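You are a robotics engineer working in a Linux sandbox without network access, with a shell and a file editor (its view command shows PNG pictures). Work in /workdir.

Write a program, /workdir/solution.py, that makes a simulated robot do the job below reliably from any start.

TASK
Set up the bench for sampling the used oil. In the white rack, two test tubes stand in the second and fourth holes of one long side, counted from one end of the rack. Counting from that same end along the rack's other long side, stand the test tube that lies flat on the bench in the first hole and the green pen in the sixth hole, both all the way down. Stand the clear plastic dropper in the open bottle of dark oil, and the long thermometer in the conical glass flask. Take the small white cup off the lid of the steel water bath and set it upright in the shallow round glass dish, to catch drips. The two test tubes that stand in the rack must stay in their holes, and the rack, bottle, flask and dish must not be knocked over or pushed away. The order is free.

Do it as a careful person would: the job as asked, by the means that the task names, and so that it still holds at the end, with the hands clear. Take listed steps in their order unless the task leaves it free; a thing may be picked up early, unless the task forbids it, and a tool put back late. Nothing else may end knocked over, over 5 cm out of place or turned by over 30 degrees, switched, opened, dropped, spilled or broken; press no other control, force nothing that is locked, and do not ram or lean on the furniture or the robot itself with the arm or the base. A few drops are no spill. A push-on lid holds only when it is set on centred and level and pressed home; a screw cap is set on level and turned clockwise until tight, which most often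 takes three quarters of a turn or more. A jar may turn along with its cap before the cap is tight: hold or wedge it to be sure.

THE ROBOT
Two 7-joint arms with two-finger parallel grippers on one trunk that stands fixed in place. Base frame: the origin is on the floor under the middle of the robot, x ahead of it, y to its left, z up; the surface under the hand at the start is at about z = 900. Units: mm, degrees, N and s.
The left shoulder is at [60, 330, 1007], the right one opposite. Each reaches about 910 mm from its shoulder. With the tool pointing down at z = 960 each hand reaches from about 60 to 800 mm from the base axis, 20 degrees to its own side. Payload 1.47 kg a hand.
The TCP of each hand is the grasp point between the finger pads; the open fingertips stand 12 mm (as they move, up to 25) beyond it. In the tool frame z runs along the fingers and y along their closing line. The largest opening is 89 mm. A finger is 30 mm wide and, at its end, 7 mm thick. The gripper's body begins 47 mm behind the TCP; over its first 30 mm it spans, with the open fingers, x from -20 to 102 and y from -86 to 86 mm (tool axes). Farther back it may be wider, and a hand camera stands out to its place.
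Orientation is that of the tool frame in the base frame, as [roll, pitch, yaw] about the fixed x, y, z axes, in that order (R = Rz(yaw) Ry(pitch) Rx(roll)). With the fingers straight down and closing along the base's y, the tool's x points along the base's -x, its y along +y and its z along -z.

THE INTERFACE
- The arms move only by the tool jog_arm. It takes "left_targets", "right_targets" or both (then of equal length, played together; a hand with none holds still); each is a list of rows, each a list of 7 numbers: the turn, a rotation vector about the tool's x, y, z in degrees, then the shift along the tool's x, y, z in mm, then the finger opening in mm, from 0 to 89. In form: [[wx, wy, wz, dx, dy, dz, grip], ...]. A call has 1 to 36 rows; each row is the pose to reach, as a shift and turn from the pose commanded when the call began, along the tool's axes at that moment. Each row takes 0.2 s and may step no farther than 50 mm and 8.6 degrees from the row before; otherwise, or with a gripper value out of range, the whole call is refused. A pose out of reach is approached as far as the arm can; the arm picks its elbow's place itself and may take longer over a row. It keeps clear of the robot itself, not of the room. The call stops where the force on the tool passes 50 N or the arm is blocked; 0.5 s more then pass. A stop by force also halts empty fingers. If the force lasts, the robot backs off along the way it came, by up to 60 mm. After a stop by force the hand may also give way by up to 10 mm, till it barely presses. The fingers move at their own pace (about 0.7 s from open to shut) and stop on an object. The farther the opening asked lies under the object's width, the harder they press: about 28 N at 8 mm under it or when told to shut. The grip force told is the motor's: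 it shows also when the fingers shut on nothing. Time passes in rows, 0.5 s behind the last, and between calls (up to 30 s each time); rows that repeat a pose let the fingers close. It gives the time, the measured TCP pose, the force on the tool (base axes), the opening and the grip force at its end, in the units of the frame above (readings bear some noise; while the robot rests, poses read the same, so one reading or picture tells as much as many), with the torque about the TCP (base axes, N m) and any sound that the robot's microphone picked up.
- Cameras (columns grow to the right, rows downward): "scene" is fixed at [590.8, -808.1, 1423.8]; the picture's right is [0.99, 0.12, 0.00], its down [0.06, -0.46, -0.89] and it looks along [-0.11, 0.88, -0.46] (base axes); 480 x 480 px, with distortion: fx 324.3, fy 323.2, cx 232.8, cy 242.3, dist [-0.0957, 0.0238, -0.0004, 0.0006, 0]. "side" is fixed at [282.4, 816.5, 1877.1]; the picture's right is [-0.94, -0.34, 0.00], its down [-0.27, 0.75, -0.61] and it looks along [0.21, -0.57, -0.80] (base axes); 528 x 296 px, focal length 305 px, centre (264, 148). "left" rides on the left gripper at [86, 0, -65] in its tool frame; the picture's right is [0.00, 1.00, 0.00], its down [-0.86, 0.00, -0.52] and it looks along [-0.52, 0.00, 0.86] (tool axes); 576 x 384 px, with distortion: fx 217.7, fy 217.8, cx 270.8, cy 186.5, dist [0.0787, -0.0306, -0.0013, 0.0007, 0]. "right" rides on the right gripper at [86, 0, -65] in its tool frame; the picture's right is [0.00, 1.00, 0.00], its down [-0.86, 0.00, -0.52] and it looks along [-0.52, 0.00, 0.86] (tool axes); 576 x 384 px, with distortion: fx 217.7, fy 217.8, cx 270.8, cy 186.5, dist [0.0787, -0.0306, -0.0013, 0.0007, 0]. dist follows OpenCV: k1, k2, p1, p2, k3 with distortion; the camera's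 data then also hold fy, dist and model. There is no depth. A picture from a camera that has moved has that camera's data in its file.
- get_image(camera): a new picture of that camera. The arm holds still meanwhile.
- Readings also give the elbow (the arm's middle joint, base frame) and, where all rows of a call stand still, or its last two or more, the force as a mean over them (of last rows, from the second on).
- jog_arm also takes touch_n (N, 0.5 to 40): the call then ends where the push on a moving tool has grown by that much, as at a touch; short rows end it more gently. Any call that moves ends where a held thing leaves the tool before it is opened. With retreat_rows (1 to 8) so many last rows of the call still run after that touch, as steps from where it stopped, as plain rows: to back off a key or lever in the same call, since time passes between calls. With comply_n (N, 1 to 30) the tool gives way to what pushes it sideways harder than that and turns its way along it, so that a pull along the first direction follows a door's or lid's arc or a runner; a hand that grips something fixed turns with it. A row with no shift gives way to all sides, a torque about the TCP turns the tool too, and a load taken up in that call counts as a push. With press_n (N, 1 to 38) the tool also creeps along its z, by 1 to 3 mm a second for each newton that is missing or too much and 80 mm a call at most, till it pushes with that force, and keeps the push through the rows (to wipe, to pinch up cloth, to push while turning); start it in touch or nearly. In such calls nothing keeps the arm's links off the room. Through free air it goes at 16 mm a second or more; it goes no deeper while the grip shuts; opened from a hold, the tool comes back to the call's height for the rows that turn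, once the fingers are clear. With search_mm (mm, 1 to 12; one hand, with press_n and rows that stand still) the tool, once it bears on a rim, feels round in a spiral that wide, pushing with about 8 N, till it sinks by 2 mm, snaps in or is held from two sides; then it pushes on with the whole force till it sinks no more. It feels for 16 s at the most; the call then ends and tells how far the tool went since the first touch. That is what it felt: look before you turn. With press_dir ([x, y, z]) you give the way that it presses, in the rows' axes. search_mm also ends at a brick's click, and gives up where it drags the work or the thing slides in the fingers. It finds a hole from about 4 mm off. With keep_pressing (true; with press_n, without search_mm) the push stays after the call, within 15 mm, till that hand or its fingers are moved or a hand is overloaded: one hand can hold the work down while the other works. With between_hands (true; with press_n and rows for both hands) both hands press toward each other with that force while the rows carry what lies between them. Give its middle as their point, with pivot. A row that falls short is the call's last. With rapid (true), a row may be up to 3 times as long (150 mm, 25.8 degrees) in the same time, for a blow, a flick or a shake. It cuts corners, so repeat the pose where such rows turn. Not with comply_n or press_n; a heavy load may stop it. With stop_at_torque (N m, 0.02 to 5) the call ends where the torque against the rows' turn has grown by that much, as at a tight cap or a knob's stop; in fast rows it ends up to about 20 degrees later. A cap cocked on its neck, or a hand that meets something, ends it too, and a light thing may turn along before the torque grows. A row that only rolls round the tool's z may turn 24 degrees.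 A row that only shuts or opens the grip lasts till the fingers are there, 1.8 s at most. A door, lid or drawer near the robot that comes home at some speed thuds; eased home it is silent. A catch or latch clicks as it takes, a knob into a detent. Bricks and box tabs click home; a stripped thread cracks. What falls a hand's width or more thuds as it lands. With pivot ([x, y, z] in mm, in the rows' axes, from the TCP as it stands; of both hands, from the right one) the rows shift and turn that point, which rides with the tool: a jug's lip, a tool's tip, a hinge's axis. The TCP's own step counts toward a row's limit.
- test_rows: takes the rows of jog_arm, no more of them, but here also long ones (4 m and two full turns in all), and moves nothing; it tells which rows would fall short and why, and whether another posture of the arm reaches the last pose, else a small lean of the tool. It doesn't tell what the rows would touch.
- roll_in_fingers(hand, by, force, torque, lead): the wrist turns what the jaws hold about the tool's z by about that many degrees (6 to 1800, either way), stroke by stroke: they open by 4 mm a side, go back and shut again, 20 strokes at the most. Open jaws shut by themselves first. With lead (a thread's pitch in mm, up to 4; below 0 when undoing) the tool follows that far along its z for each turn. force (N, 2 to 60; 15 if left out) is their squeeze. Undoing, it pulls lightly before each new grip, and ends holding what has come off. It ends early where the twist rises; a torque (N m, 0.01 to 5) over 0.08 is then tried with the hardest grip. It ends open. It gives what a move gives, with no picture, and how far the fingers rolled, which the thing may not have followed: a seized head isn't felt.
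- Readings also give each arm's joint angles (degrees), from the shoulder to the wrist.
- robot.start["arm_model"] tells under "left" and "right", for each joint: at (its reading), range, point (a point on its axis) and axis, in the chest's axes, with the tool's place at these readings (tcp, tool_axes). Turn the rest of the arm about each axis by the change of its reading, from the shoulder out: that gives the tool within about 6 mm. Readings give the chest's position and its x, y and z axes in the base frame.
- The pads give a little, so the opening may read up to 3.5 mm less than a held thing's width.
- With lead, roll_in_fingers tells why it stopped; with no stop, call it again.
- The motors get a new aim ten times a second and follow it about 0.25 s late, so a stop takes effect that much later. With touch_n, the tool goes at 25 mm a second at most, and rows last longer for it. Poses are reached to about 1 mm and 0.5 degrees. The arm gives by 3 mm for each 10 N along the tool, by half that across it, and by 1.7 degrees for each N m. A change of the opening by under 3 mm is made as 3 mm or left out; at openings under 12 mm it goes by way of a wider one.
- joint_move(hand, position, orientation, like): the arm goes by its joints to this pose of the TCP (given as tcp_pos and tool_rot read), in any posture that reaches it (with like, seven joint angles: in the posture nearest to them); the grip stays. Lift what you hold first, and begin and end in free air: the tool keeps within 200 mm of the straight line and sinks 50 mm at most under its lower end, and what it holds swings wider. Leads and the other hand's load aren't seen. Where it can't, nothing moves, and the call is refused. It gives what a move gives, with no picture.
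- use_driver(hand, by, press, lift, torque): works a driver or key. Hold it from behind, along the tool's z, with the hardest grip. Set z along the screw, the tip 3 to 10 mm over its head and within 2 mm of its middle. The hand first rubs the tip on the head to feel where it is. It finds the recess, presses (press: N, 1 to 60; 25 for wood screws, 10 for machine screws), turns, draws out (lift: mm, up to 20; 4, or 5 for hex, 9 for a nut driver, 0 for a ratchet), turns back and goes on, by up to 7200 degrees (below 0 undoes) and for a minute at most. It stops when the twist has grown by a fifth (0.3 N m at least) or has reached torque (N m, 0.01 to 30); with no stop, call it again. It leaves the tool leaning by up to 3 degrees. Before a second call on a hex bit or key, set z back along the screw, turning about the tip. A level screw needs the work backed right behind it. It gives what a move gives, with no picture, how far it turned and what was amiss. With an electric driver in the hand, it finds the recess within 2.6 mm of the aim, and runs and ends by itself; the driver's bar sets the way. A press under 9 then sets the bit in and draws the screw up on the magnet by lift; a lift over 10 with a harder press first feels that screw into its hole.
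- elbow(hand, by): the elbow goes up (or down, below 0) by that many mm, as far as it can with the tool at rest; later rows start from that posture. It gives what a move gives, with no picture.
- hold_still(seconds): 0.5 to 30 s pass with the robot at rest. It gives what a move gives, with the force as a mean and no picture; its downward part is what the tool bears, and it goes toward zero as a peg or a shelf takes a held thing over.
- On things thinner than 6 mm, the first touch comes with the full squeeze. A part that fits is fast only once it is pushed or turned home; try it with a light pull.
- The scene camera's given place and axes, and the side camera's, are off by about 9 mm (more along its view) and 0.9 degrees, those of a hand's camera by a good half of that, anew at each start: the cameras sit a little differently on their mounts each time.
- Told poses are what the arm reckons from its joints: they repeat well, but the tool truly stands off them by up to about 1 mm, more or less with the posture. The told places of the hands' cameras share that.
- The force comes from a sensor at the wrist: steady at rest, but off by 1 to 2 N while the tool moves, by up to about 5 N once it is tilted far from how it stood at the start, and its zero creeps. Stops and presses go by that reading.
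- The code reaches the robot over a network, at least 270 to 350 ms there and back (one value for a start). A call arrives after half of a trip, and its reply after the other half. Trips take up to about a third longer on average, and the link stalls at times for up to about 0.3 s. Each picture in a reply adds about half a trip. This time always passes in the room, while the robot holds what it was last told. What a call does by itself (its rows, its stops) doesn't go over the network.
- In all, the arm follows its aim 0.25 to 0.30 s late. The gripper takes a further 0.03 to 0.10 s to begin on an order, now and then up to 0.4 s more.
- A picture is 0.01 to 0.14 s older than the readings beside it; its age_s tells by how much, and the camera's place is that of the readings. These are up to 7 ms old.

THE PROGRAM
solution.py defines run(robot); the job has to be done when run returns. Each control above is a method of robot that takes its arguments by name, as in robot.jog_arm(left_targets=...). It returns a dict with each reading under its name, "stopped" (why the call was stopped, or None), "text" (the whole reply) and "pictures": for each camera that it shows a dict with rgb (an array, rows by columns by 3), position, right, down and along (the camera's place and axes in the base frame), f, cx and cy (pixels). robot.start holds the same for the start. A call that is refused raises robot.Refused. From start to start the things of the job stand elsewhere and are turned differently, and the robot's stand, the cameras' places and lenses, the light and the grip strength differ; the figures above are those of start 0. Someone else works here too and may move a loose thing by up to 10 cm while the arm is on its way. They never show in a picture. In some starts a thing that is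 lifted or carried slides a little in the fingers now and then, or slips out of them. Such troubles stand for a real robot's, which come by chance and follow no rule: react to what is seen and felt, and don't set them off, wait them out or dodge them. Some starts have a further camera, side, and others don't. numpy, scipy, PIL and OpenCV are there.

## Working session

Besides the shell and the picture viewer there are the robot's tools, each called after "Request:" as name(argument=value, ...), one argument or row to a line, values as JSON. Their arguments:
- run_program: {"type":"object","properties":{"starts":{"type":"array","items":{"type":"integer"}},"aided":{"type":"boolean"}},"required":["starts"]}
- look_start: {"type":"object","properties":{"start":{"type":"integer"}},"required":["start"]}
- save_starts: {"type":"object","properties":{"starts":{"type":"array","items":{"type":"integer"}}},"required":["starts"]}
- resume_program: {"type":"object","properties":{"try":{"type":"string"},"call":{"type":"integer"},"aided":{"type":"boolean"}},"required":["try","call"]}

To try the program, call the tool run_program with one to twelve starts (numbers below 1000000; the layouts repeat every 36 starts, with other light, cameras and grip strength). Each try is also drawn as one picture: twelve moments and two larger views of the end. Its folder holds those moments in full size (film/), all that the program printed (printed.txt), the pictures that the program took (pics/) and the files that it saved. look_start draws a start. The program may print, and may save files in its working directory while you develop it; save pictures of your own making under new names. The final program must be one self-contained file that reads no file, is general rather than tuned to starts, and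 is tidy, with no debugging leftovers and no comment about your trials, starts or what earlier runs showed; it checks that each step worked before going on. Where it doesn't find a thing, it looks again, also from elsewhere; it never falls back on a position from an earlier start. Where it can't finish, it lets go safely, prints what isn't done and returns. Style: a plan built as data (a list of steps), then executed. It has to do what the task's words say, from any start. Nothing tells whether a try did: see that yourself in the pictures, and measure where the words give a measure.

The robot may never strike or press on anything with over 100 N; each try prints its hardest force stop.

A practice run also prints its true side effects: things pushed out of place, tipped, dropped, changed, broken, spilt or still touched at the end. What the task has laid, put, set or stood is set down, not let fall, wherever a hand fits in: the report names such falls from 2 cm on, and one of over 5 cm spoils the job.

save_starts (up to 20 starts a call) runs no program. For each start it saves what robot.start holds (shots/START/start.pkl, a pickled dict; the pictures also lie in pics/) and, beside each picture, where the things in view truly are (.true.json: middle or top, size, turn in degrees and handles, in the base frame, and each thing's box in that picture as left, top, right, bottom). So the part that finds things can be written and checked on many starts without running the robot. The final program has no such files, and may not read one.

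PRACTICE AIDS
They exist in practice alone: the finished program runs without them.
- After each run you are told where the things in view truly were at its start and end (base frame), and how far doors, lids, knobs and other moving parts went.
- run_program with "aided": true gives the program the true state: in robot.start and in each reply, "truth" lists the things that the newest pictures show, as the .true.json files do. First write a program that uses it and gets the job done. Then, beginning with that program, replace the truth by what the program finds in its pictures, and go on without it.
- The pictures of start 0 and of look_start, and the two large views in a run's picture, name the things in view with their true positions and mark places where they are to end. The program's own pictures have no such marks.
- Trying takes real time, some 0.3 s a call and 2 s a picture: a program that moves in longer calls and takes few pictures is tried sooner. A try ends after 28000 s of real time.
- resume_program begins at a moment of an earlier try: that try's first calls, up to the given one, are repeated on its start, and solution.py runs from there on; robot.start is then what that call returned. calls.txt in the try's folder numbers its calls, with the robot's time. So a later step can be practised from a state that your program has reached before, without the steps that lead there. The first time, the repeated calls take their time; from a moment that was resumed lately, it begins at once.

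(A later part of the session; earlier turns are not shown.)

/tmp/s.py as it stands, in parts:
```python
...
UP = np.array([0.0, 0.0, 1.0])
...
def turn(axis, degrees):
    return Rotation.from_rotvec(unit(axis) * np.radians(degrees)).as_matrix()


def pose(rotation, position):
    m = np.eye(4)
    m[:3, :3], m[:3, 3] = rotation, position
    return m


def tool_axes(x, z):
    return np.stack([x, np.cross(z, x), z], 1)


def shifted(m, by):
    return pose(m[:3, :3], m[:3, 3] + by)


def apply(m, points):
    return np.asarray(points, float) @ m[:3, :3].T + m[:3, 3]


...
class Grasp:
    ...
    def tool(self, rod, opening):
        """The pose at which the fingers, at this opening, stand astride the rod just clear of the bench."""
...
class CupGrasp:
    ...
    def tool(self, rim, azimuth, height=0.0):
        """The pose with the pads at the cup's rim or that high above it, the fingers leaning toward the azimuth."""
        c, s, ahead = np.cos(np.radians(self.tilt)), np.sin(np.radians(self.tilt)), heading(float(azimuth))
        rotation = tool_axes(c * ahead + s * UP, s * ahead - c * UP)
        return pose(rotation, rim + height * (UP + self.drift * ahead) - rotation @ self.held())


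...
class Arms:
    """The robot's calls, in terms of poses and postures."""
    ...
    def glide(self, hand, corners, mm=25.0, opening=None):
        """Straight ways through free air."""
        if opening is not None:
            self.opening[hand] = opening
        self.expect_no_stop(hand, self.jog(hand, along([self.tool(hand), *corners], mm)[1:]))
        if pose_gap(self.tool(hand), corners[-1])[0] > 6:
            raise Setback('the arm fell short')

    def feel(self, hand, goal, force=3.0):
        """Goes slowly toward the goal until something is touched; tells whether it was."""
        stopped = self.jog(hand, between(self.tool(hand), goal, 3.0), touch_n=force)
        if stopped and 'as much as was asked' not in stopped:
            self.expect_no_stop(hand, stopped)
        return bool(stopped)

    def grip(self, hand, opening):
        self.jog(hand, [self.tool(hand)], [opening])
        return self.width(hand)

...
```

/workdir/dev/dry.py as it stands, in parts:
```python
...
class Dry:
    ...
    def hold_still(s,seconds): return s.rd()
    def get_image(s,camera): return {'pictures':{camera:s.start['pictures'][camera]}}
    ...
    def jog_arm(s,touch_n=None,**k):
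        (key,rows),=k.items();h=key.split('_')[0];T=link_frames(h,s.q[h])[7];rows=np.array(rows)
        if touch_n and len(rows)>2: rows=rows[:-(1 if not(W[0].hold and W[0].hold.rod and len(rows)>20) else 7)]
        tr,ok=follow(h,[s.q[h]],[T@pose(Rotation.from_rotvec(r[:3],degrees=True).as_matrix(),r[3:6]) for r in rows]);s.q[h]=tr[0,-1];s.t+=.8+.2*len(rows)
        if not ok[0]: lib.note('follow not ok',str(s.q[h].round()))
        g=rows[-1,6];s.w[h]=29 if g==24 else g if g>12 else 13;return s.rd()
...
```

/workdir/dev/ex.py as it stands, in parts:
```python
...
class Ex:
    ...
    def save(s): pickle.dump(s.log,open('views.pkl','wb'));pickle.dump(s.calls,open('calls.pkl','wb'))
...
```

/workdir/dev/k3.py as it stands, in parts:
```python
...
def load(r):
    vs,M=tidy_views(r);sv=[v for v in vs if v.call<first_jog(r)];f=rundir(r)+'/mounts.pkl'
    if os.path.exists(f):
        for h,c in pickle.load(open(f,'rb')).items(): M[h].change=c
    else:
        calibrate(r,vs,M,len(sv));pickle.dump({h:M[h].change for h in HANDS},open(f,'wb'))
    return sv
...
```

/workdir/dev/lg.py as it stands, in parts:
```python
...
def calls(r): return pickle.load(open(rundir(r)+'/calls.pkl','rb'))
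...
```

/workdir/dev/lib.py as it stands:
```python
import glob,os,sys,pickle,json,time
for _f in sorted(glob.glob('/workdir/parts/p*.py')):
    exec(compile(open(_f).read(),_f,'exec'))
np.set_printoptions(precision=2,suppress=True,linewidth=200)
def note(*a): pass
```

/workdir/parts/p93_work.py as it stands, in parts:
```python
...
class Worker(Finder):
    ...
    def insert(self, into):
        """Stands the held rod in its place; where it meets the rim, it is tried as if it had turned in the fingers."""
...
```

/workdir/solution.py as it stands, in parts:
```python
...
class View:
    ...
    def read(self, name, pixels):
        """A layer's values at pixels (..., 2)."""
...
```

```bash
cd /workdir; python - <<'E'
from PIL import Image, ImageDraw
import glob,os
def pics(r):
    d='/workdir/runs/'+r
    c=[int(l.split()[0]) for l in open(d+'/calls.txt') if 'get_image' in l]
    fs=[f for f in sorted(glob.glob(d+'/pics/*.png')) if not os.path.basename(f).startswith('000')]
    return dict(zip(c,fs))
a=pics('033_start564');b=pics('033_start563')
fs=[a[335],a[339],a[346],b[291],b[299],b[303]]
im=Image.new('RGB',(576*3,384*2))
for i,f in enumerate(fs):
    im.paste(Image.open(f),(576*(i%3),384*(i//3)));ImageDraw.Draw(im).text((576*(i%3)+4,384*(i//3)+4),f[-28:],fill='red')
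im.save('dev/a.png')
E
```

```text
(no output)
```

View /workdir/dev/a.png

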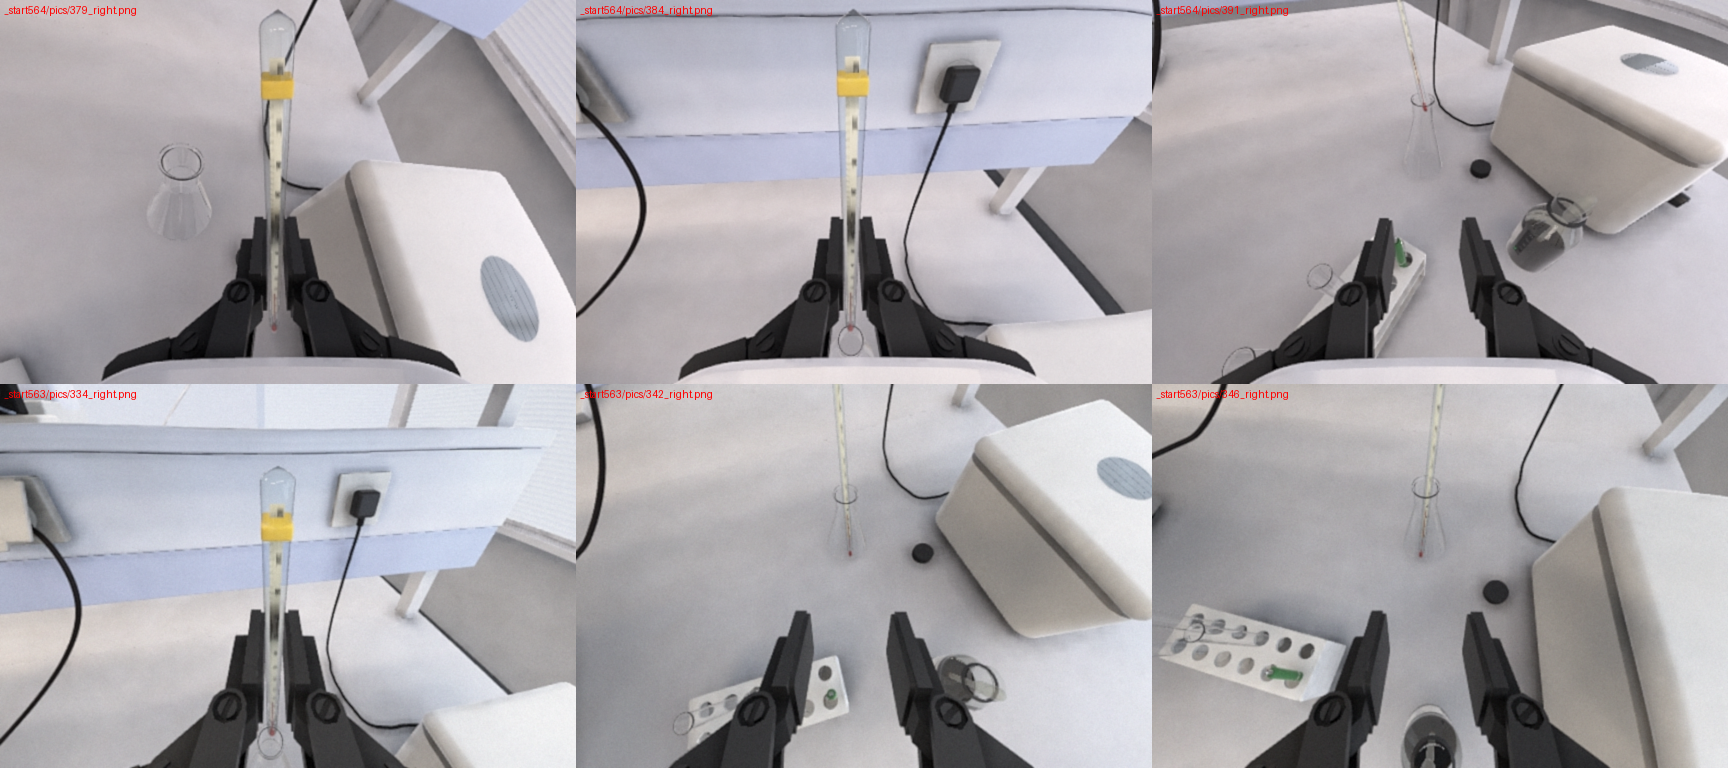

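```bash
cd /workdir; cat > dev/k13.py <<'E'
import glob,os,re
n=0;tot=0
for d in sorted(glob.glob('/workdir/runs/0[2-3]*_start*')):
    r=int(os.path.basename(d)[:3])
    if not os.path.exists(d+'/calls.txt'): continue
    src=open(d+'/solution.py').read()
    if len(src)<5000 and 'PLAN' in src or 'DROP' in src: continue
    L=[l.split() for l in open(d+'/calls.txt') if l[0].isdigit()]
    if len(L)<200: continue
    tot+=1;ev=[]
    for i,l in enumerate(L):
        if l[3]=='hold_still':
            # back to the grip: four jog_arm in a row after a get_image
            j=i-1
            while j>5 and not(L[j-4][3]=='get_image' and all(L[j-k][3]=='jog_arm' for k in range(4)) and L[j-5][3]=='jog_arm' and L[j-6][3]=='get_image'): j-=1
            ev.append('%s t%.0f +%.0fs [%s]'%(l[0],float(l[1]),float(L[i-1][1])-float(L[j-1][1]),''.join({'jog_arm':'j','joint_move':'m','get_image':'I'}.get(x[3],'?') for x in L[j:i])))
    if ev: n+=1;print(os.path.basename(d),len(L),' | '.join(ev))
print(n,tot)
E
python dev/k13.py; awk 'NR>305{printf "%s %s %s | ", $1,$2,$4}' runs/033_start562/calls.txt
```

```text
021_start472 347 150 t290 +6s [jmm] | 299 t564 +12s [jmmmmm]
021_start474 329 152 t285 +2s [j]
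021_start478 297 172 t311 +6s [jm]
022_start484 310 148 t293 +2s [j]
022_start486 343 292 t566 +2s [j]
023_start501 372 194 t366 +2s [j] | 320 t596 +21s [jmmmmmImmmIj]
023_start505 325 166 t348 +2s [j]
025_start608 347 233 t462 +1s [j] | 297 t583 +21s [jmmmmmmmImmm]
026_start608 366 318 t620 +2s [j]
027_start520 394 266 t522 +20s [jmmmmmImmmI]
027_start522 345 169 t320 +3s [j]
027_start525 364 317 t585 +7s [jmm]
027_start526 381 194 t375 +2s [j]
029_start540 426 189 t373 +58s [jmmmmmImmmmIjjjjjjjjjjjjjjjjjjjjjj]
030_start542 362 186 t398 +2s [j]
030_start543 329 254 t530 +13s [jmmmmm]
030_start544 338 158 t294 +2s [j]
030_start554 307 253 t486 +2s [j]
033_start561 366 191 t390 +6s [jmm]
033_start563 443 260 t513 +2s [j] | 294 t592 +28s [jmmmmmImmmIjj]
033_start564 503 162 t320 +2s [j] | 341 t634 +26s [jmmmmmmmmmImmmIj]
21 98
306 617.2 jog_arm | 307 618.9 joint_move | 308 620.4 joint_move | 309 621.9 joint_move | 310 623.5 joint_move | 311 625.1 joint_move | 312 625.4 get_image | 313 627.9 jog_arm | 314 628.3 get_image | 315 629.9 jog_arm | 316 631.8 jog_arm | 317 633.7 jog_arm | 318 636.2 jog_arm | 319 639.1 joint_move | 320 640.5 joint_move | 321 642.2 joint_move | 322 644.5 joint_move | 323 646.9 joint_move | 324 649.2 joint_move | 325 651.6 joint_move | 326 651.9 get_image | 327 655.0 joint_move | 328 656.5 joint_move | 329 658.0 joint_move | 330 660.0 joint_move | 331 660.3 get_image | 332 662.7 jog_arm | 333 670.8 jog_arm | 334 675.9 jog_arm | 335 677.8 jog_arm | 336 680.8 jog_arm | 337 683.4 joint_move | 338 684.7 joint_move | 339 686.1 joint_move | 340 687.6 joint_move | 341 687.9 get_image | 342 689.8 joint_move | 343 691.2 joint_move | 344 693.5 joint_move | 345 694.9 joint_move | 346 697.1 joint_move | 
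```

```bash
cd /workdir; ls runs/*/calls.pkl | sed 's/runs.//; s/.calls.pkl//' | tr '\n' ' '; cat > dev/k14.py <<'E'
import pickle,sys,glob,numpy as np
for r,a,b in (('021_start472',286,300),('023_start501',300,321),('025_start608',276,298)):
    try: C=pickle.load(open('/workdir/runs/%s/calls.pkl'%r,'rb'))
    except Exception as e: print(r,e);continue
    print(r)
    for i in range(a,b):
        n,k,res,tr,_=C[i]
        if 'right_gripper_width' not in res: print(i+1,n,res);continue
        print(i+1,n,res['time'],'w',res['right_gripper_width'],'f',res['right_finger_force'],'F',res['right_wrist_force'],'rot',res['right_tool_rot'],(res.get('stopped') or '')[:70], res.get('sound',''))
E
python dev/k14.py
```

```text
004_start0 005_start0 006_start0 008_start1 009_start100 009_start115 009_start130 009_start159 010_start200 010_start201 010_start202 010_start203 010_start204 010_start205 010_start206 010_start207 011_start300 011_start301 011_start302 011_start305 012_start362 012_start381 012_start385 012_start386 012_start387 012_start392 013_start401 013_start404 013_start411 013_start412 013_start423 013_start428 016_start432 016_start435 016_start436 016_start438 016_start439 016_start450 016_start454 016_start455 017_start441 017_start442 017_start451 017_start452 017_start456 017_start460 018_start450 018_start461 018_start462 018_start463 018_start464 018_start465 018_start466 018_start467 019_start432 019_start450 019_start463 019_start467 020_start458 020_start468 020_start469 020_start470 020_start500 020_start536 021_start471 021_start472 021_start473 021_start474 021_start475 021_start476 021_start477 021_start478 021_start480 021_start481 021_start482 021_start483 024_start498 026_start608 031_start468 031_start469 031_start470 031_start471 031_start472 031_start473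 021_start472
287 get_image {'stopped': None, 'text': 'taken', 'taken': ''}
288 jog_arm 544.1 w 30.5 f 0.0 F [0.2, 0.3, 0.7] rot [179.8, 12.0, -102.7]  
289 get_image {'stopped': None, 'text': 'taken', 'taken': ''}
290 jog_arm 546.1 w 30.5 f 0.1 F [0.1, 0.2, 0.8] rot [179.8, 12.0, -102.7]  
291 jog_arm 548.0 w 30.5 f 0.0 F [0.1, 0.2, 1.2] rot [-179.7, 11.7, -102.1] stopped in row 5 (right hand): the force on the tool changed by as muc 
292 jog_arm 549.9 w 10.9 f 27.8 F [0.4, 0.5, 0.6] rot [-179.7, 11.8, -102.1]  
293 jog_arm 552.4 w 10.9 f 28.0 F [0.2, 0.2, 0.4] rot [179.9, 12.0, -102.8]  
294 joint_move 555.2 w 10.9 f 27.9 F [0.4, 0.3, 0.6] rot [-166.1, 20.5, -67.1]  
295 joint_move 557.0 w 10.9 f 28.3 F [0.2, 0.3, 0.6] rot [-146.5, 14.6, -35.2]  
296 joint_move 558.8 w 10.9 f 27.4 F [0.5, 0.4, 0.9] rot [-134.1, -4.8, -14.1]  
297 joint_move 560.6 w 10.9 f 27.6 F [0.5, 0.5, 0.7] rot [-132.3, -29.1, -0.7]  
298 joint_move 562.4 w 0.0 f 22.5 F [0.6, 0.1, 0.3] rot [-138.2, -44.3, 9.6] stopped (right hand): the held thing left the tool; the commanded pose 
299 hold_still 564.2 w 0.0 f 22.8 F [0.6, 0.5, 0.8] rot [-138.2, -44.4, 9.6]  
300 jog_arm 566.2 w 40.0 f 0.1 F [0.6, 0.4, 0.8] rot [-138.2, -44.4, 9.6]  
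023_start501 [Errno 2] No such file or directory: '/workdir/runs/023_start501/calls.pkl'
025_start608 [Errno 2] No such file or directory: '/workdir/runs/025_start608/calls.pkl'
```

```bash
cd /workdir; cat > dev/k15.py <<'E'
import glob,os,sys,cv2,numpy as np,json
from PIL import Image
def pics(d):
    c=[(int(l.split()[0]),float(l.split()[1])) for l in open(d+'/calls.txt') if 'get_image' in l]
    fs=[f for f in sorted(glob.glob(d+'/pics/*.png')) if not os.path.basename(f).startswith('000')]
    return list(zip(c,fs))
for d in sorted(glob.glob('/workdir/runs/'+sys.argv[1])):
    out=[]
    for (c,t),f in pics(d)[-45:]:
        a=np.array(Image.open(f).convert('RGB')).astype(float)
        y=np.clip((np.minimum(a[...,0],a[...,1]*1.25)-a[...,2])/(a[...,0]+20)-.2,0,.25)[:230,240:315]
        n,lab,st,ce=cv2.connectedComponentsWithStats((y>.12).astype(np.uint8))
        if n<2: continue
        k=1+st[1:,4].argmax()
        if st[k,4]<200 or not 16<st[k,2]<50: continue
        m=cv2.dilate((lab==k).astype(np.uint8),np.ones((5,5)))*y
        Y,X=np.mgrid[:230,240:315]
        r=np.clip((a[...,0]-(a[...,1]+a[...,2])/2)/(a[...,0]+20)-.15,0,1)[280:380,262:292]
        Y2,X2=np.mgrid[280:380,262:292]
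        out.append('%d t%.0f band %.1f,%.1f s%.1f tip %.1f'%(c,t,(m*X).sum()/m.sum(),(m*Y).sum()/m.sum(),np.sqrt(m.sum()*4),(r*Y2).sum()/(r.sum()+1e-9)))
    print(os.path.basename(d),' | '.join(out))
E
python dev/k15.py "033*"; python dev/k15.py "030*";  python dev/k15.py "023_start501"; python dev/k15.py "027_start520";python dev/k15.py "025_start608"
```

```text
033_start555 266 t516 band 274.1,20.2 s22.2 tip 340.3 | 275 t532 band 273.5,9.2 s26.6 tip 375.5 | 280 t539 band 273.1,8.9 s26.1 tip 375.4
033_start556 241 t461 band 267.8,50.7 s22.2 tip 353.2 | 252 t481 band 263.6,50.0 s29.8 tip 343.5 | 257 t488 band 263.6,49.9 s29.6 tip 339.4
033_start557 276 t522 band 269.7,50.6 s24.6 tip 0.0 | 286 t539 band 266.1,76.1 s33.1 tip 335.6 | 291 t547 band 266.1,75.7 s33.2 tip 335.4
033_start558 283 t553 band 277.3,9.8 s26.6 tip 300.0 | 293 t570 band 279.9,21.9 s40.1 tip 328.9 | 297 t575 band 279.9,21.8 s39.9 tip 329.2
033_start559 267 t506 band 274.1,57.8 s22.8 tip 300.8 | 276 t521 band 272.2,81.5 s30.1 tip 331.1 | 282 t530 band 272.1,81.5 s30.4 tip 330.8
033_start560 266 t499 band 272.1,48.4 s25.1 tip 304.5 | 277 t518 band 272.8,77.2 s32.6 tip 336.2 | 281 t523 band 273.2,77.1 s33.1 tip 336.0
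033_start561 334 t650 band 266.2,51.3 s24.0 tip 0.0 | 344 t669 band 259.3,75.2 s31.9 tip 333.7 | 349 t677 band 259.3,75.0 s31.9 tip 334.1
033_start562 314 t628 band 276.9,35.4 s33.7 tip 0.0 | 326 t652 band 275.9,84.1 s40.0 tip 291.3 | 331 t660 band 275.9,84.0 s39.7 tip 291.9
033_start563 255 t504 band 273.9,117.2 s21.1 tip 318.5 | 277 t557 band 278.4,112.1 s22.0 tip 0.0 | 287 t575 band 276.0,144.4 s27.0 tip 348.5 | 291 t580 band 276.4,143.7 s27.5 tip 348.0
033_start564 279 t527 band 250.8,31.5 s14.9 tip 0.0 | 285 t534 band 287.6,78.3 s15.6 tip 0.0 | 321 t601 band 274.1,64.6 s22.6 tip 300.1 | 335 t625 band 276.4,86.3 s27.9 tip 327.6 | 339 t631 band 276.1,83.7 s27.0 tip 327.5
033_start565 263 t518 band 278.4,49.8 s20.9 tip 355.0 | 273 t534 band 278.0,44.7 s29.6 tip 0.0 | 280 t545 band 278.0,44.8 s29.0 tip 0.0
033_start566 310 t653 band 260.4,158.2 s15.5 tip 351.6 | 319 t668 band 258.2,201.0 s20.1 tip 294.6 | 323 t674 band 258.2,200.5 s20.5 tip 294.7
030_start542 326 t651 band 274.1,39.5 s23.5 tip 0.0 | 336 t667 band 281.2,28.2 s34.4 tip 358.5 | 346 t682 band 280.6,28.5 s34.2 tip 346.2
030_start543 244 t510 band 257.9,23.7 s29.4 tip 310.7
030_start544 306 t566 band 259.7,60.2 s23.0 tip 299.0 | 316 t584 band 258.3,82.2 s28.7 tip 326.8 | 323 t594 band 258.6,82.1 s28.3 tip 326.8
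030_start545 274 t544 band 263.3,31.6 s26.3 tip 0.0 | 286 t568 band 256.7,54.0 s32.7 tip 329.0 | 290 t573 band 256.4,54.1 s32.2 tip 329.0
030_start546 264 t516 band 272.8,59.2 s20.5 tip 351.7 | 273 t531 band 274.7,64.8 s27.6 tip 0.0 | 279 t541 band 274.1,65.0 s27.6 tip 0.0
030_start547 352 t718 band 277.0,65.0 s23.4 tip 0.0 | 389 t778 band 255.6,60.4 s15.3 tip 349.1 | 403 t799 band 251.6,69.1 s22.9 tip 0.0
030_start548 280 t547 band 268.0,50.3 s21.0 tip 0.0 | 290 t564 band 262.7,57.4 s28.4 tip 0.0 | 296 t574 band 262.7,57.7 s28.2 tip 0.0
030_start549 287 t541 band 269.7,31.6 s28.3 tip 304.0 | 297 t560 band 263.4,50.0 s36.9 tip 333.5 | 304 t570 band 263.1,50.2 s36.9 tip 333.9
030_start550 245 t463 band 265.0,32.4 s25.6 tip 0.0 | 254 t479 band 265.9,53.9 s35.1 tip 329.4 | 260 t490 band 265.4,53.8 s35.2 tip 329.2
030_start552 210 t414 band 268.7,24.6 s22.8 tip 0.0 | 214 t422 band 274.1,89.9 s14.5 tip 0.0 | 216 t423 band 276.5,77.2 s21.0 tip 0.0 | 253 t492 band 269.4,46.9 s26.3 tip 0.0 | 264 t511 band 267.6,67.4 s36.8 tip 334.7 | 268 t518 band 267.8,67.3 s36.9 tip 334.4
030_start553 220 t417 band 255.2,30.6 s15.6 tip 0.0 | 264 t487 band 271.6,63.8 s19.5 tip 345.1 | 274 t505 band 272.6,74.1 s26.1 tip 379.0 | 285 t521 band 272.1,74.3 s26.1 tip 379.0
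030_start554 248 t478 band 270.1,14.8 s31.7 tip 0.0 | 278 t536 band 265.0,17.8 s32.3 tip 0.0 | 288 t553 band 268.4,62.6 s42.5 tip 286.3 | 293 t561 band 268.5,62.1 s42.5 tip 286.6
023_start501 304 t567 band 258.7,35.3 s26.5 tip 301.9 | 314 t586 band 257.3,61.8 s33.7 tip 332.6 | 318 t592 band 257.3,57.9 s32.7 tip 331.8 | 342 t640 band 260.6,31.1 s26.4 tip 300.9 | 353 t658 band 257.2,49.4 s32.7 tip 331.2 | 357 t665 band 257.0,49.3 s32.5 tip 330.8
027_start520 251 t494 band 278.8,167.1 s15.9 tip 280.0 | 261 t513 band 282.3,217.3 s23.4 tip 301.3 | 265 t518 band 282.5,217.2 s23.9 tip 301.8 | 360 t675 band 282.8,60.1 s20.6 tip 0.0 | 370 t691 band 288.2,64.7 s27.6 tip 0.0 | 375 t697 band 288.2,64.2 s27.7 tip 0.0
025_start608 281 t555 band 263.5,174.2 s15.5 tip 0.0 | 293 t576 band 261.9,210.8 s20.2 tip 301.0 | 317 t621 band 261.8,128.1 s16.7 tip 362.0 | 328 t641 band 261.1,148.8 s22.9 tip 0.0 | 332 t648 band 261.1,151.9 s22.7 tip 0.0
```

```bash
cd /workdir; cat > solution.py <<'E'
import sys
sys.path.insert(0,'/workdir/dev')
import numpy as np, cv2
from scipy.spatial.transform import Rotation
def band(a):
    a=a.astype(float)
    y=np.clip((np.minimum(a[...,0],a[...,1]*1.25)-a[...,2])/(a[...,0]+20)-.2,0,.25)[:230,240:315]
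    n,lab,st,ce=cv2.connectedComponentsWithStats((y>.12).astype(np.uint8))
    if n<2: return '-'
    k=1+st[1:,4].argmax();m=cv2.dilate((lab==k).astype(np.uint8),np.ones((5,5)))*y;Y,X=np.mgrid[:230,240:315]
    return '%.1f,%.1f s%.1f'%((m*X).sum()/m.sum(),(m*Y).sum()/m.sum(),np.sqrt(m.sum()*4))
def run(robot):
    r=robot.start
    for k in range(26):
        r=robot.hold_still(seconds=0.5)
        p=robot.get_image(camera='right')
        t=[x for x in p.get('truth',[]) if 'thermo' in x['name']]
        R=Rotation.from_euler('xyz',r['right_tool_rot'],degrees=True).as_matrix()
        if k==0: print(t,r['right_tool_rot'])
        print(r['time'],r['right_gripper_width'],r['right_finger_force'],band(p['pictures']['right']['rgb']),t and ((np.array(t[0]['centre'])-r['right_tcp_pos'])@R).round(1))
        if r['right_gripper_width']<3: break
E
```

```text
(no output)
```

Request:
resume_program(
  try="033_start564",
  call=325,
  aided=true,
)

```text
start 564: the program ran to its end; ended at 657 s after 52 calls; force stops 0; side effects: thermometer is still touched; picture: runs/034_start564/film.png
truly, at the start (base frame, mm): pen middle [451.0, -384.0, 905.0], turned 49.0 degrees; rk top [678.0, -173.0, 904.0], turned -60.0 degrees; dropper middle [430.0, -188.0, 907.0], turned -117.0 degrees; used engine oil bottle middle [629.0, -352.0, 966.0], turned 67.0 degrees; lab thermometer middle [370.0, -124.0, 905.0], turned -90.0 degrees; conical flask middle [873.0, -299.0, 972.0], turned 173.0 degrees; test tube middle [480.0, 46.0, 908.0], turned -159.0 degrees; rk top [602.0, -43.0, 904.0], turned -60.0 degrees; small white cup middle [569.0, 635.0, 1198.0], turned -90.0 degrees; petri dish middle [439.0, 168.0, 907.0], turned -68.0 degrees; test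 tube middle [641.0, -51.0, 979.0], turned 174.0 degrees; test tube middle [671.0, -104.0, 979.0], turned 174.0 degrees; warming bath return hose middle [673.0, 330.0, 1283.0]; test tube rack middle [654.0, -100.0, 937.0], turned -60.0 degrees; steel bath lid middle [565.0, 460.0, 1207.0], turned -90.0 degrees; warming bath cord middle [892.0, 117.0, 1148.0]
truly, at the end (base frame, mm): pen middle [675.0, -170.0, 975.0], turned -74.0 degrees; rk top [678.0, -173.0, 904.0], turned -60.0 degrees; dropper middle [625.0, -350.0, 981.0], turned -9.0 degrees; used engine oil bottle middle [629.0, -352.0, 966.0], turned 67.0 degrees; lab thermometer middle [374.0, -123.0, 1068.0], turned -90.0 degrees; conical flask middle [873.0, -299.0, 972.0], turned 173.0 degrees; test tube middle [601.0, -41.0, 979.0], turned 53.0 degrees; rk top [603.0, -42.0, 904.0], turned -60.0 degrees; small white cup middle [437.0, 165.0, 915.0], turned -123.0 degrees; petri dish middle [439.0, 168.0, 907.0], turned -68.0 degrees; test tube middle [641.0, -51.0, 979.0], turned 174.0 degrees; test tube middle [671.0, -103.0, 979.0], turned 174.0 degrees; test tube rack middle [654.0, -100.0, 937.0], turned -60.0 degrees
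truly, parts that move: warming bath socket flap turns from 0 (shut) to 115 (open) degrees: 28.3 at the start, 28.3 to 28.3 on the way, 28.3 at the end; centrifuge lid turns from 0 (shut) to 100 (open) degrees: -0 at the start, -0 to -0 on the way, -0 at the end; centrifuge speed knob turns from 0 (shut) to 270 (open) degrees: 0 at the start, 0 to 0 on the way, 0 at the end; centrifuge power button slides from 0 (shut) to 2 (open) mm: -0 at the start, -0 to -0 on the way, -0 at the end; rotameter valve turns from 0 (shut) to 270 (open) degrees: 0 at the start, 0 to 0 on the way, 0 at the end; air pump knob turns from 0 (shut) to 270 (open) degrees: 0 at the start, 0 to 0 on the way, 0 at the end
[{'name': 'lab thermometer', 'centre': [374.0, -123.0, 1068.0], 'size': [300.0, 11.0, 11.0], 'yaw': -90.0, 'tilt': 0, 'foot_top_z': [1062.0, 1074.0]}] [-179.9, 11.7, -89.8]
610.1 10.6 27.9 276.2,89.3 s29.2 [-43.1  -0.   34.3]
611.9 10.6 27.8 276.2,89.3 s29.2 [-43.1  -0.   34.3]
613.8 10.6 28.3 276.2,89.3 s29.2 [-43.1  -0.   34.3]
615.7 10.6 27.9 276.2,89.3 s29.2 [-43.1  -0.   34.3]
617.5 10.6 27.5 276.3,89.3 s29.1 [-43.1  -0.   34.3]
619.3 10.6 28.0 276.3,89.3 s29.2 [-43.1  -0.   34.3]
621.2 10.6 27.3 276.3,89.2 s29.2 [-43.1  -0.   34.3]
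623.1 10.6 27.4 276.3,89.2 s29.2 [-43.1  -0.   34.3]
624.9 10.6 28.2 276.3,89.2 s29.2 [-43.1  -0.   34.3]
626.8 10.6 28.0 276.3,89.2 s29.2 [-43.1  -0.   34.3]
628.6 10.6 28.0 276.4,89.2 s29.2 [-43.1  -0.   34.3]
630.5 10.6 28.7 276.4,89.3 s29.2 [-43.1   0.1  34.3]
632.3 10.6 27.7 276.4,89.2 s29.2 [-43.1   0.1  34.3]
634.1 10.6 28.1 276.4,89.2 s29.2 [-43.1   0.1  34.3]
636.0 10.6 28.1 276.4,89.2 s29.2 [-43.1   0.1  34.3]
637.8 10.6 28.2 276.4,89.2 s29.2 [-43.1   0.1  34.3]
639.6 10.6 27.8 276.4,89.2 s29.2 [-43.1   0.1  34.3]
641.4 10.6 27.7 276.4,89.2 s29.2 [-43.1   0.1  34.3]
643.3 10.6 28.0 276.4,89.2 s29.2 [-43.1  -0.   34.3]
645.1 10.6 27.8 276.4,89.2 s29.2 [-43.1  -0.   34.3]
646.9 10.6 27.9 276.4,89.2 s29.2 [-43.1   0.1  34.3]
648.8 10.6 28.2 276.4,89.2 s29.2 [-43.1   0.1  34.3]
650.6 10.6 28.7 276.5,89.3 s29.2 [-43.1  -0.   34.3]
652.5 10.6 27.9 276.5,89.2 s29.2 [-43.1  -0.   34.3]
654.4 10.6 27.4 276.5,89.2 s29.2 [-43.1  -0.   34.3]
656.3 10.6 27.4 276.5,89.2 s29.2 [-43.1   0.1  34.3]
```

```bash
cd /workdir; cat > solution.py <<'E'
import sys
sys.path.insert(0,'/workdir/dev')
import numpy as np, cv2
from scipy.spatial.transform import Rotation
def band(a):
    a=a.astype(float)
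    y=np.clip((np.minimum(a[...,0],a[...,1]*1.25)-a[...,2])/(a[...,0]+20)-.2,0,.25)[:230,240:315]
    n,lab,st,ce=cv2.connectedComponentsWithStats((y>.12).astype(np.uint8))
    if n<2: return '-'
    k=1+st[1:,4].argmax();m=cv2.dilate((lab==k).astype(np.uint8),np.ones((5,5)))*y;Y,X=np.mgrid[:230,240:315]
    return '%.1f,%.1f s%.1f'%((m*X).sum()/m.sum(),(m*Y).sum()/m.sum(),np.sqrt(m.sum()*4))
def run(robot):
    for k in range(24):
        s=1 if k%2==0 else -1
        r=robot.jog_arm(right_targets=[[0,0,0,0,s*25.*i,0,0] for i in range(1,6)])
        p=robot.get_image(camera='right')
        t=[x for x in p.get('truth',[]) if 'thermo' in x['name']]
        R=Rotation.from_euler('xyz',r['right_tool_rot'],degrees=True).as_matrix()
        print(r['time'],r['right_gripper_width'],r['right_finger_force'],band(p['pictures']['right']['rgb']),t and (((np.array(t[0]['centre'])-r['right_tcp_pos'])@R).round(1).tolist(),t[0]['tilt'],t[0]['foot_top_z']),r['stopped'])
        if r['right_gripper_width']<3: break
E
```

```text
(no output)
```

Request:
resume_program(
  try="033_start564",
  call=325,
  aided=true,
)

```text
start 564: the program ran to its end; ended at 666 s after 48 calls; force stops 0; side effects: thermometer is still touched; picture: runs/035_start564/film.png
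truly, at the start (base frame, mm): pen middle [451.0, -384.0, 905.0], turned 49.0 degrees; rk top [678.0, -173.0, 904.0], turned -60.0 degrees; dropper middle [430.0, -188.0, 907.0], turned -117.0 degrees; used engine oil bottle middle [629.0, -352.0, 966.0], turned 67.0 degrees; lab thermometer middle [370.0, -124.0, 905.0], turned -90.0 degrees; conical flask middle [873.0, -299.0, 972.0], turned 173.0 degrees; test tube middle [480.0, 46.0, 908.0], turned -159.0 degrees; rk top [602.0, -43.0, 904.0], turned -60.0 degrees; small white cup middle [569.0, 635.0, 1198.0], turned -90.0 degrees; petri dish middle [439.0, 168.0, 907.0], turned -68.0 degrees; test tube middle [641.0, -51.0, 979.0], turned 174.0 degrees; test tube middle [671.0, -104.0, 979.0], turned 174.0 degrees; warming bath return hose middle [673.0, 330.0, 1283.0]; test tube rack middle [654.0, -100.0, 937.0], turned -60.0 degrees; steel bath lid middle [565.0, 460.0, 1207.0], turned -90.0 degrees; warming bath cord middle [892.0, 117.0, 1148.0]
truly, at the end (base frame, mm): pen middle [675.0, -170.0, 975.0], turned -74.0 degrees; rk top [678.0, -173.0, 904.0], turned -60.0 degrees; dropper middle [625.0, -350.0, 981.0], turned -9.0 degrees; used engine oil bottle middle [629.0, -352.0, 966.0], turned 67.0 degrees; lab thermometer middle [374.0, -122.0, 1067.0], turned -90.0 degrees; conical flask middle [873.0, -299.0, 972.0], turned 173.0 degrees; test tube middle [601.0, -41.0, 979.0], turned 53.0 degrees; rk top [603.0, -42.0, 904.0], turned -60.0 degrees; small white cup middle [437.0, 165.0, 915.0], turned -123.0 degrees; petri dish middle [439.0, 168.0, 907.0], turned -68.0 degrees; test tube middle [641.0, -51.0, 979.0], turned 174.0 degrees; test tube middle [671.0, -103.0, 979.0], turned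 174.0 degrees; test tube rack middle [654.0, -100.0, 937.0], turned -60.0 degrees
610.6 10.6 27.5 277.0,91.0 s30.6 ([-43.8, 0.8, 32.5], 0, [1063.0, 1076.0]) None
613.0 10.6 28.0 276.2,91.0 s29.6 ([-43.7, -0.4, 32.9], 0, [1063.0, 1076.0]) None
615.4 10.6 28.0 277.0,91.0 s30.6 ([-43.5, 0.6, 32.7], 0, [1063.0, 1077.0]) None
617.8 10.6 27.7 276.3,89.2 s29.2 ([-43.9, 0.6, 34.1], 0, [1063.0, 1075.0]) None
620.2 10.6 28.0 277.0,87.5 s29.8 ([-43.3, 0.1, 34.4], 0, [1062.0, 1073.0]) None
622.5 10.6 28.5 276.2,87.5 s28.7 ([-43.3, 0.2, 35.4], 0, [1063.0, 1074.0]) None
624.9 10.6 27.6 277.1,87.5 s29.8 ([-43.7, -0.2, 34.6], 0, [1062.0, 1073.0]) None
627.3 10.6 27.6 276.3,87.6 s28.5 ([-43.0, 0.1, 35.9], 0, [1062.0, 1073.0]) None
629.7 10.6 28.6 277.1,87.5 s29.8 ([-43.1, 0.2, 35.3], 0, [1062.0, 1073.0]) None
632.2 10.6 27.8 276.3,87.5 s28.7 ([-43.0, 0.6, 34.8], 0, [1062.0, 1074.0]) None
634.5 10.6 27.6 277.2,87.5 s29.8 ([-42.9, -0.0, 35.3], 0, [1062.0, 1073.0]) None
636.9 10.6 27.7 276.4,87.4 s28.7 ([-42.6, 0.5, 35.8], 0, [1062.0, 1073.0]) None
639.2 10.6 28.5 277.2,87.5 s29.9 ([-42.8, -0.2, 34.3], 0, [1062.0, 1073.0]) None
641.6 10.6 27.2 276.4,87.4 s28.7 ([-43.5, 0.2, 35.4], 0, [1062.0, 1074.0]) None
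644.0 10.6 27.7 277.3,87.5 s29.8 ([-43.7, -0.1, 35.1], 0, [1061.0, 1073.0]) None
646.4 10.6 27.8 276.4,87.4 s28.7 ([-43.6, -0.1, 35.5], 0, [1062.0, 1074.0]) None
648.7 10.6 27.9 277.3,87.5 s29.9 ([-43.5, 0.1, 35.7], 0, [1061.0, 1073.0]) None
651.1 10.6 27.8 276.4,87.4 s28.7 ([-42.8, -0.2, 35.2], 0, [1062.0, 1074.0]) None
653.4 10.6 28.4 277.3,87.5 s29.9 ([-42.8, 0.7, 34.5], 0, [1062.0, 1073.0]) None
655.8 10.6 27.4 276.5,87.4 s28.7 ([-42.9, 0.1, 35.1], 0, [1062.0, 1074.0]) None
658.2 10.6 28.1 277.3,87.5 s29.9 ([-42.9, -0.5, 34.5], 0, [1062.0, 1073.0]) None
660.6 10.6 27.8 276.5,87.4 s28.8 ([-42.7, 0.3, 35.4], 0, [1062.0, 1074.0]) None
663.1 10.6 27.7 277.4,87.5 s29.9 ([-42.8, -0.0, 35.3], 0, [1062.0, 1073.0]) None
665.5 10.3 27.9 276.6,85.7 s28.2 ([-43.5, -0.6, 35.8], 0, [1061.0, 1072.0]) None
```

```bash
cd /workdir; cat > dev/xp.py <<'E'
from lib import *
def band(a):
    a=a.astype(float)
    y=np.clip((np.minimum(a[...,0],a[...,1]*1.25)-a[...,2])/(a[...,0]+20)-.2,0,.25)[:260,240:315]
    n,lab,st,ce=cv2.connectedComponentsWithStats((y>.12).astype(np.uint8))
    if n<2: return '-'
    k=1+st[1:,4].argmax();m=cv2.dilate((lab==k).astype(np.uint8),np.ones((5,5)))*y;Y,X=np.mgrid[:260,240:315]
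    r=np.clip((a[...,0]-(a[...,1]+a[...,2])/2)/(a[...,0]+20)-.15,0,1)[280:380,262:292];Y2=np.mgrid[280:380,262:292][0]
    return '%.1f s%.1f tip %.1f'%((m*Y).sum()/m.sum(),np.sqrt(m.sum()*4),(r*Y2).sum()/(r.sum()+1e-9))
def shim(robot,op=0.):
    a=Arms.__new__(Arms);a.robot=robot;a.readings=robot.hold_still(seconds=.5);a.opening={'left':89.,'right':op};a.load={'left':None,'right':None};return a
def log(a,tag=''):
    p=a.robot.get_image(camera='right');T=a.tool('right');r=a.readings
    t=[x for x in p.get('truth',[]) if 'thermo' in x['name']]
    print(tag,r['time'],r['right_gripper_width'],round(r['right_finger_force']),band(p['pictures']['right']['rgb']),t and (apply(np.linalg.inv(T),t[0]['centre']).round(1).tolist(),t[0]['tilt'],t[0]['foot_top_z']),(r['stopped'] or '')[:40])
E
cat > solution.py <<'E'
import sys
sys.path.insert(0,'/workdir/dev')
from xp import *
def run(robot):
    a=shim(robot);h='right';T=a.tool(h);log(a,'start')
    R=turn(UP,-90)@T[:3,:3];g=np.array([0,0,25.])
    over=pose(R,np.array([294,-170,1000.])-R@g)
    a.glide(h,[over]);log(a,'over')
    a.glide(h,[shifted(over,-80*UP)]);print(a.feel(h,shifted(over,-100*UP),2.5),a.tool(h)[:3,3]);log(a,'down')
    D=a.tool(h);a.grip(h,18.);R0=tool_axes(np.array([-1.,0,0]),-UP)
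    a.glide(h,[pose(R0,np.array([294,-170,905.4+6]))],5.);log(a,'deep');a.grip(h,0.);log(a,'shut')
    a.glide(h,[shifted(a.tool(h),100*UP),shifted(a.tool(h),[150,0,220])]);log(a,'up')
    A=a.tool(h)
    for k in range(24):
        a.glide(h,[shifted(A,[0,150*(k%2==0),0])]);log(a,'y')
    A=pose(turn(UP,180)@A[:3,:3],A[:3,3]);a.glide(h,[pose(turn(UP,-90)@A[:3,:3],A[:3,3]),A]);log(a,'turned')
    A=pose(turn([0,1,0],-80)@A[:3,:3],[620,-170,1300]);a.glide(h,[A]);log(a,'upright')
    for k in range(30):
        a.glide(h,[shifted(A,[0,-150*(k%2==0),0])]);log(a,'y')
E
```

```text
(no output)
```

Request:
resume_program(
  try="033_start564",
  call=325,
  aided=true,
)

```text
start 564: the program ran to its end; ended at 789 s after 126 calls; force stops 0; side effects: thermometer is still touched; picture: runs/036_start564/film.png
truly, at the start (base frame, mm): pen middle [451.0, -384.0, 905.0], turned 49.0 degrees; rk top [678.0, -173.0, 904.0], turned -60.0 degrees; dropper middle [430.0, -188.0, 907.0], turned -117.0 degrees; used engine oil bottle middle [629.0, -352.0, 966.0], turned 67.0 degrees; lab thermometer middle [370.0, -124.0, 905.0], turned -90.0 degrees; conical flask middle [873.0, -299.0, 972.0], turned 173.0 degrees; test tube middle [480.0, 46.0, 908.0], turned -159.0 degrees; rk top [602.0, -43.0, 904.0], turned -60.0 degrees; small white cup middle [569.0, 635.0, 1198.0], turned -90.0 degrees; petri dish middle [439.0, 168.0, 907.0], turned -68.0 degrees; test tube middle [641.0, -51.0, 979.0], turned 174.0 degrees; test tube middle [671.0, -104.0, 979.0], turned 174.0 degrees; warming bath return hose middle [673.0, 330.0, 1283.0]; test tube rack middle [654.0, -100.0, 937.0], turned -60.0 degrees; steel bath lid middle [565.0, 460.0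, 1207.0], turned -90.0 degrees; warming bath cord middle [892.0, 117.0, 1148.0]
truly, at the end (base frame, mm): pen middle [675.0, -170.0, 975.0], turned -74.0 degrees; rk top [678.0, -173.0, 904.0], turned -60.0 degrees; dropper middle [625.0, -350.0, 981.0], turned -9.0 degrees; used engine oil bottle middle [629.0, -352.0, 966.0], turned 67.0 degrees; lab thermometer middle [632.0, -170.0, 1246.0], turned 13.0 degrees; conical flask middle [873.0, -299.0, 972.0], turned 173.0 degrees; test tube middle [601.0, -41.0, 979.0], turned 53.0 degrees; rk top [603.0, -42.0, 904.0], turned -60.0 degrees; small white cup middle [437.0, 165.0, 915.0], turned -123.0 degrees; petri dish middle [439.0, 168.0, 907.0], turned -68.0 degrees; test tube middle [641.0, -51.0, 979.0], turned 174.0 degrees; test tube middle [671.0, -103.0, 979.0], turned 174.0 degrees; test tube rack middle [654.0, -100.0, 937.0], turned -60.0 degrees; warming bath cord middle [892.0, 117.0, 1148.0]
truly, parts that move: centrifuge lid turns from 0 (shut) to 100 (open) degrees: -0 at the start, -0 to -0 on the way, -0 at the end
2, 18.5], 88, [1103.0, 1403.0]) 
y 706.8 10.6 27 90.1 s31.2 tip 353.6 ([-44.4, -1.2, 18.4], 88, [1103.0, 1403.0]) 
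y 709.6 10.6 28 90.1 s31.3 tip 353.7 ([-44.5, -2.0, 18.7], 88, [1103.0, 1403.0]) 
y 712.1 10.6 28 90.1 s31.2 tip 353.6 ([-44.5, -0.9, 19.0], 88, [1103.0, 1403.0]) 
y 714.7 10.6 28 90.2 s31.3 tip 353.7 ([-44.3, -1.7, 18.2], 88, [1103.0, 1403.0]) 
y 717.5 10.6 27 90.2 s31.2 tip 353.7 ([-44.6, -1.2, 18.8], 88, [1104.0, 1404.0]) 
y 720.2 10.6 28 90.2 s31.3 tip 353.9 ([-44.3, -1.1, 18.7], 88, [1102.0, 1402.0]) 
y 723.0 10.6 28 90.2 s31.2 tip 353.6 ([-44.6, -0.1, 19.0], 88, [1103.0, 1403.0]) 
y 725.5 10.6 28 90.2 s31.3 tip 353.9 ([-44.2, -0.6, 18.7], 88, [1104.0, 1404.0]) 
y 728.0 10.6 28 90.3 s31.2 tip 353.7 ([-45.0, -1.1, 19.0], 88, [1102.0, 1403.0]) 
y 730.8 10.6 28 90.3 s31.3 tip 353.9 ([-44.1, -1.7, 18.4], 88, [1103.0, 1403.0]) 
y 734.1 10.6 28 90.3 s31.2 tip 353.8 ([-44.2, -0.8, 19.1], 88, [1103.0, 1403.0]) 
y 736.6 10.6 28 90.3 s31.3 tip 354.0 ([-44.6, -1.2, 18.9], 88, [1103.0, 1403.0]) 
y 739.4 10.6 28 90.4 s31.2 tip 354.0 ([-44.1, -0.6, 18.8], 88, [1102.0, 1403.0]) 
y 742.0 10.6 28 94.2 s30.9 tip 354.2 ([-45.6, -1.4, 19.0], 88, [1101.0, 1401.0]) 
y 744.6 10.6 28 94.3 s30.8 tip 354.0 ([-46.1, -0.9, 19.3], 88, [1102.0, 1402.0]) 
y 748.0 10.6 28 94.3 s30.9 tip 354.2 ([-45.6, -0.8, 18.4], 88, [1102.0, 1403.0]) 
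y 750.5 10.6 28 94.4 s30.8 tip 354.1 ([-46.2, -0.3, 19.1], 88, [1100.0, 1401.0]) 
y 753.3 10.6 28 94.3 s30.9 tip 354.2 ([-45.2, -1.9, 17.3], 88, [1102.0, 1403.0]) 
y 755.9 10.6 27 98.9 s30.4 tip 354.2 ([-46.6, -0.2, 19.4], 88, [1100.0, 1400.0]) 
y 758.6 10.6 28 98.9 s30.4 tip 354.5 ([-46.7, -1.1, 18.8], 88, [1100.0, 1401.0]) 
y 761.4 10.6 28 99.0 s30.3 tip 354.3 ([-47.3, -0.9, 19.8], 88, [1100.0, 1400.0]) 
y 764.4 10.6 28 99.0 s30.4 tip 354.5 ([-46.7, -0.6, 19.1], 88, [1100.0, 1400.0]) 
y 768.0 10.6 27 99.0 s30.3 tip 354.3 ([-47.2, -1.1, 19.9], 88, [1100.0, 1400.0]) 
y 770.7 10.6 27 105.8 s30.0 tip 354.7 ([-49.2, -1.7, 19.3], 88, [1099.0, 1399.0]) 
y 773.4 10.6 28 105.9 s29.8 tip 354.5 ([-49.8, -0.7, 20.0], 88, [1097.0, 1397.0]) 
y 776.2 10.6 28 105.9 s29.9 tip 354.7 ([-49.1, -0.8, 19.7], 88, [1098.0, 1398.0]) 
y 779.4 10.6 28 110.3 s29.5 tip 354.8 ([-50.7, -1.1, 19.5], 88, [1097.0, 1397.0]) 
y 782.2 10.6 28 110.3 s29.5 tip 354.9 ([-50.5, -1.4, 19.5], 88, [1096.0, 1396.0]) 
y 785.1 10.6 28 110.4 s29.4 tip 354.9 ([-50.9, -1.2, 19.8], 88, [1097.0, 1397.0]) 
y 787.9 10.6 28 110.4 s29.5 tip 355.0 ([-50.7, -1.9, 19.4], 89, [1096.0, 1396.0])
```

```bash
cd /workdir; head -34 runs/036_start564/printed.txt
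```

```text
start 610.1 10.6 28 91.0 s29.6 tip 327.9 ([-43.4, -0.0, 33.3], 0, [1063.0, 1076.0]) 
over 614.5 10.6 28 91.3 s29.8 tip 328.5 ([-43.7, 0.3, 32.8], 1, [994.0, 1008.0]) 
True [ 289.5 -170.1  928. ]
down 619.2 10.6 28 88.7 s28.8 tip 333.8 ([-43.0, 0.9, 31.5], 1, [898.0, 915.0]) stopped in row 8 (right hand): the force
deep 622.6 17.5 0 83.5 s28.6 tip 0.0 ([-44.0, 0.8, 6.3], 9, [899.0, 912.0]) 
shut 624.4 10.3 27 83.7 s28.5 tip 0.0 ([-44.0, -0.2, 6.2], 10, [899.0, 912.0]) 
up 628.3 10.3 28 83.7 s28.5 tip 0.0 ([-44.4, 0.7, 6.3], 10, [1119.0, 1132.0]) 
y 630.9 10.3 29 83.6 s28.3 tip 351.5 ([-44.5, 0.5, 6.2], 10, [1119.0, 1132.0]) 
y 633.6 10.3 28 83.7 s28.4 tip 350.9 ([-44.8, 0.6, 6.2], 10, [1119.0, 1132.0]) 
y 636.2 10.3 28 83.7 s28.5 tip 352.0 ([-44.4, 1.6, 6.1], 10, [1119.0, 1132.0]) 
y 638.8 10.3 28 84.3 s28.9 tip 353.0 ([-43.4, -0.0, 7.5], 10, [1114.0, 1133.0]) 
y 641.4 10.3 28 85.0 s29.5 tip 342.0 ([-43.6, 0.8, 10.3], 10, [1108.0, 1134.0]) 
y 644.0 10.3 28 86.2 s30.1 tip 0.0 ([-44.0, 0.2, 12.3], 10, [1101.0, 1137.0]) 
y 646.5 10.3 28 86.3 s30.2 tip 334.0 ([-44.2, 1.5, 12.5], 10, [1101.0, 1137.0]) 
y 649.1 10.3 28 88.0 s30.8 tip 0.0 ([-44.1, 0.1, 15.8], 11, [1093.0, 1139.0]) 
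y 651.8 10.6 28 88.9 s31.4 tip 0.0 ([-43.6, 0.9, 16.3], 12, [1089.0, 1139.0]) 
y 654.3 10.6 28 89.0 s31.2 tip 0.0 ([-44.4, 0.5, 17.4], 12, [1090.0, 1141.0]) 
y 656.9 10.6 28 89.0 s31.4 tip 0.0 ([-43.4, 0.8, 16.7], 12, [1090.0, 1139.0]) 
y 659.5 10.6 28 89.0 s31.2 tip 0.0 ([-44.2, 0.7, 17.4], 12, [1088.0, 1139.0]) 
y 662.3 10.6 28 89.0 s31.4 tip 0.0 ([-43.6, 0.8, 16.6], 12, [1089.0, 1140.0]) 
y 664.9 10.6 27 89.1 s31.2 tip 0.0 ([-44.5, 0.4, 17.0], 12, [1089.0, 1140.0]) 
y 667.6 10.6 28 89.1 s31.4 tip 0.0 ([-43.9, 0.5, 17.6], 12, [1089.0, 1139.0]) 
y 670.4 10.6 28 89.2 s31.1 tip 0.0 ([-44.6, 1.2, 16.9], 12, [1089.0, 1139.0]) 
y 673.2 10.6 28 89.2 s31.4 tip 0.0 ([-43.9, 0.5, 16.9], 12, [1089.0, 1139.0]) 
y 676.0 10.6 28 89.3 s31.1 tip 0.0 ([-44.6, 0.3, 17.5], 12, [1088.0, 1140.0]) 
y 678.8 10.6 28 89.2 s31.4 tip 0.0 ([-44.0, 1.3, 17.5], 12, [1090.0, 1139.0]) 
y 681.6 10.6 27 89.4 s31.2 tip 0.0 ([-44.5, 0.8, 17.6], 12, [1089.0, 1139.0]) 
y 684.4 10.6 28 89.3 s31.3 tip 0.0 ([-44.2, 1.0, 17.1], 12, [1088.0, 1140.0]) 
y 687.0 10.6 28 89.4 s31.1 tip 0.0 ([-44.5, 0.7, 17.5], 11, [1090.0, 1139.0]) 
y 689.8 10.6 28 89.4 s31.4 tip 0.0 ([-43.6, 1.0, 16.7], 12, [1088.0, 1139.0]) 
y 692.6 10.6 28 89.5 s31.0 tip 0.0 ([-43.9, -0.2, 16.3], 12, [1090.0, 1140.0]) 
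turned 700.1 10.6 28 90.6 s31.0 tip 354.0 ([-44.7, -0.2, 19.2], 12, [1084.0, 1141.0]) 
upright 704.2 10.6 28 90.0 s31.3 tip 353.7 ([-44.9, -1.2, 18.5], 88, [1103.0, 1403.0]) 
y 706.8 10.6 27 90.1 s31.2 tip 353.6 ([-44.4, -1.2, 18.4], 88, [1103.0, 1403.0]) 
```

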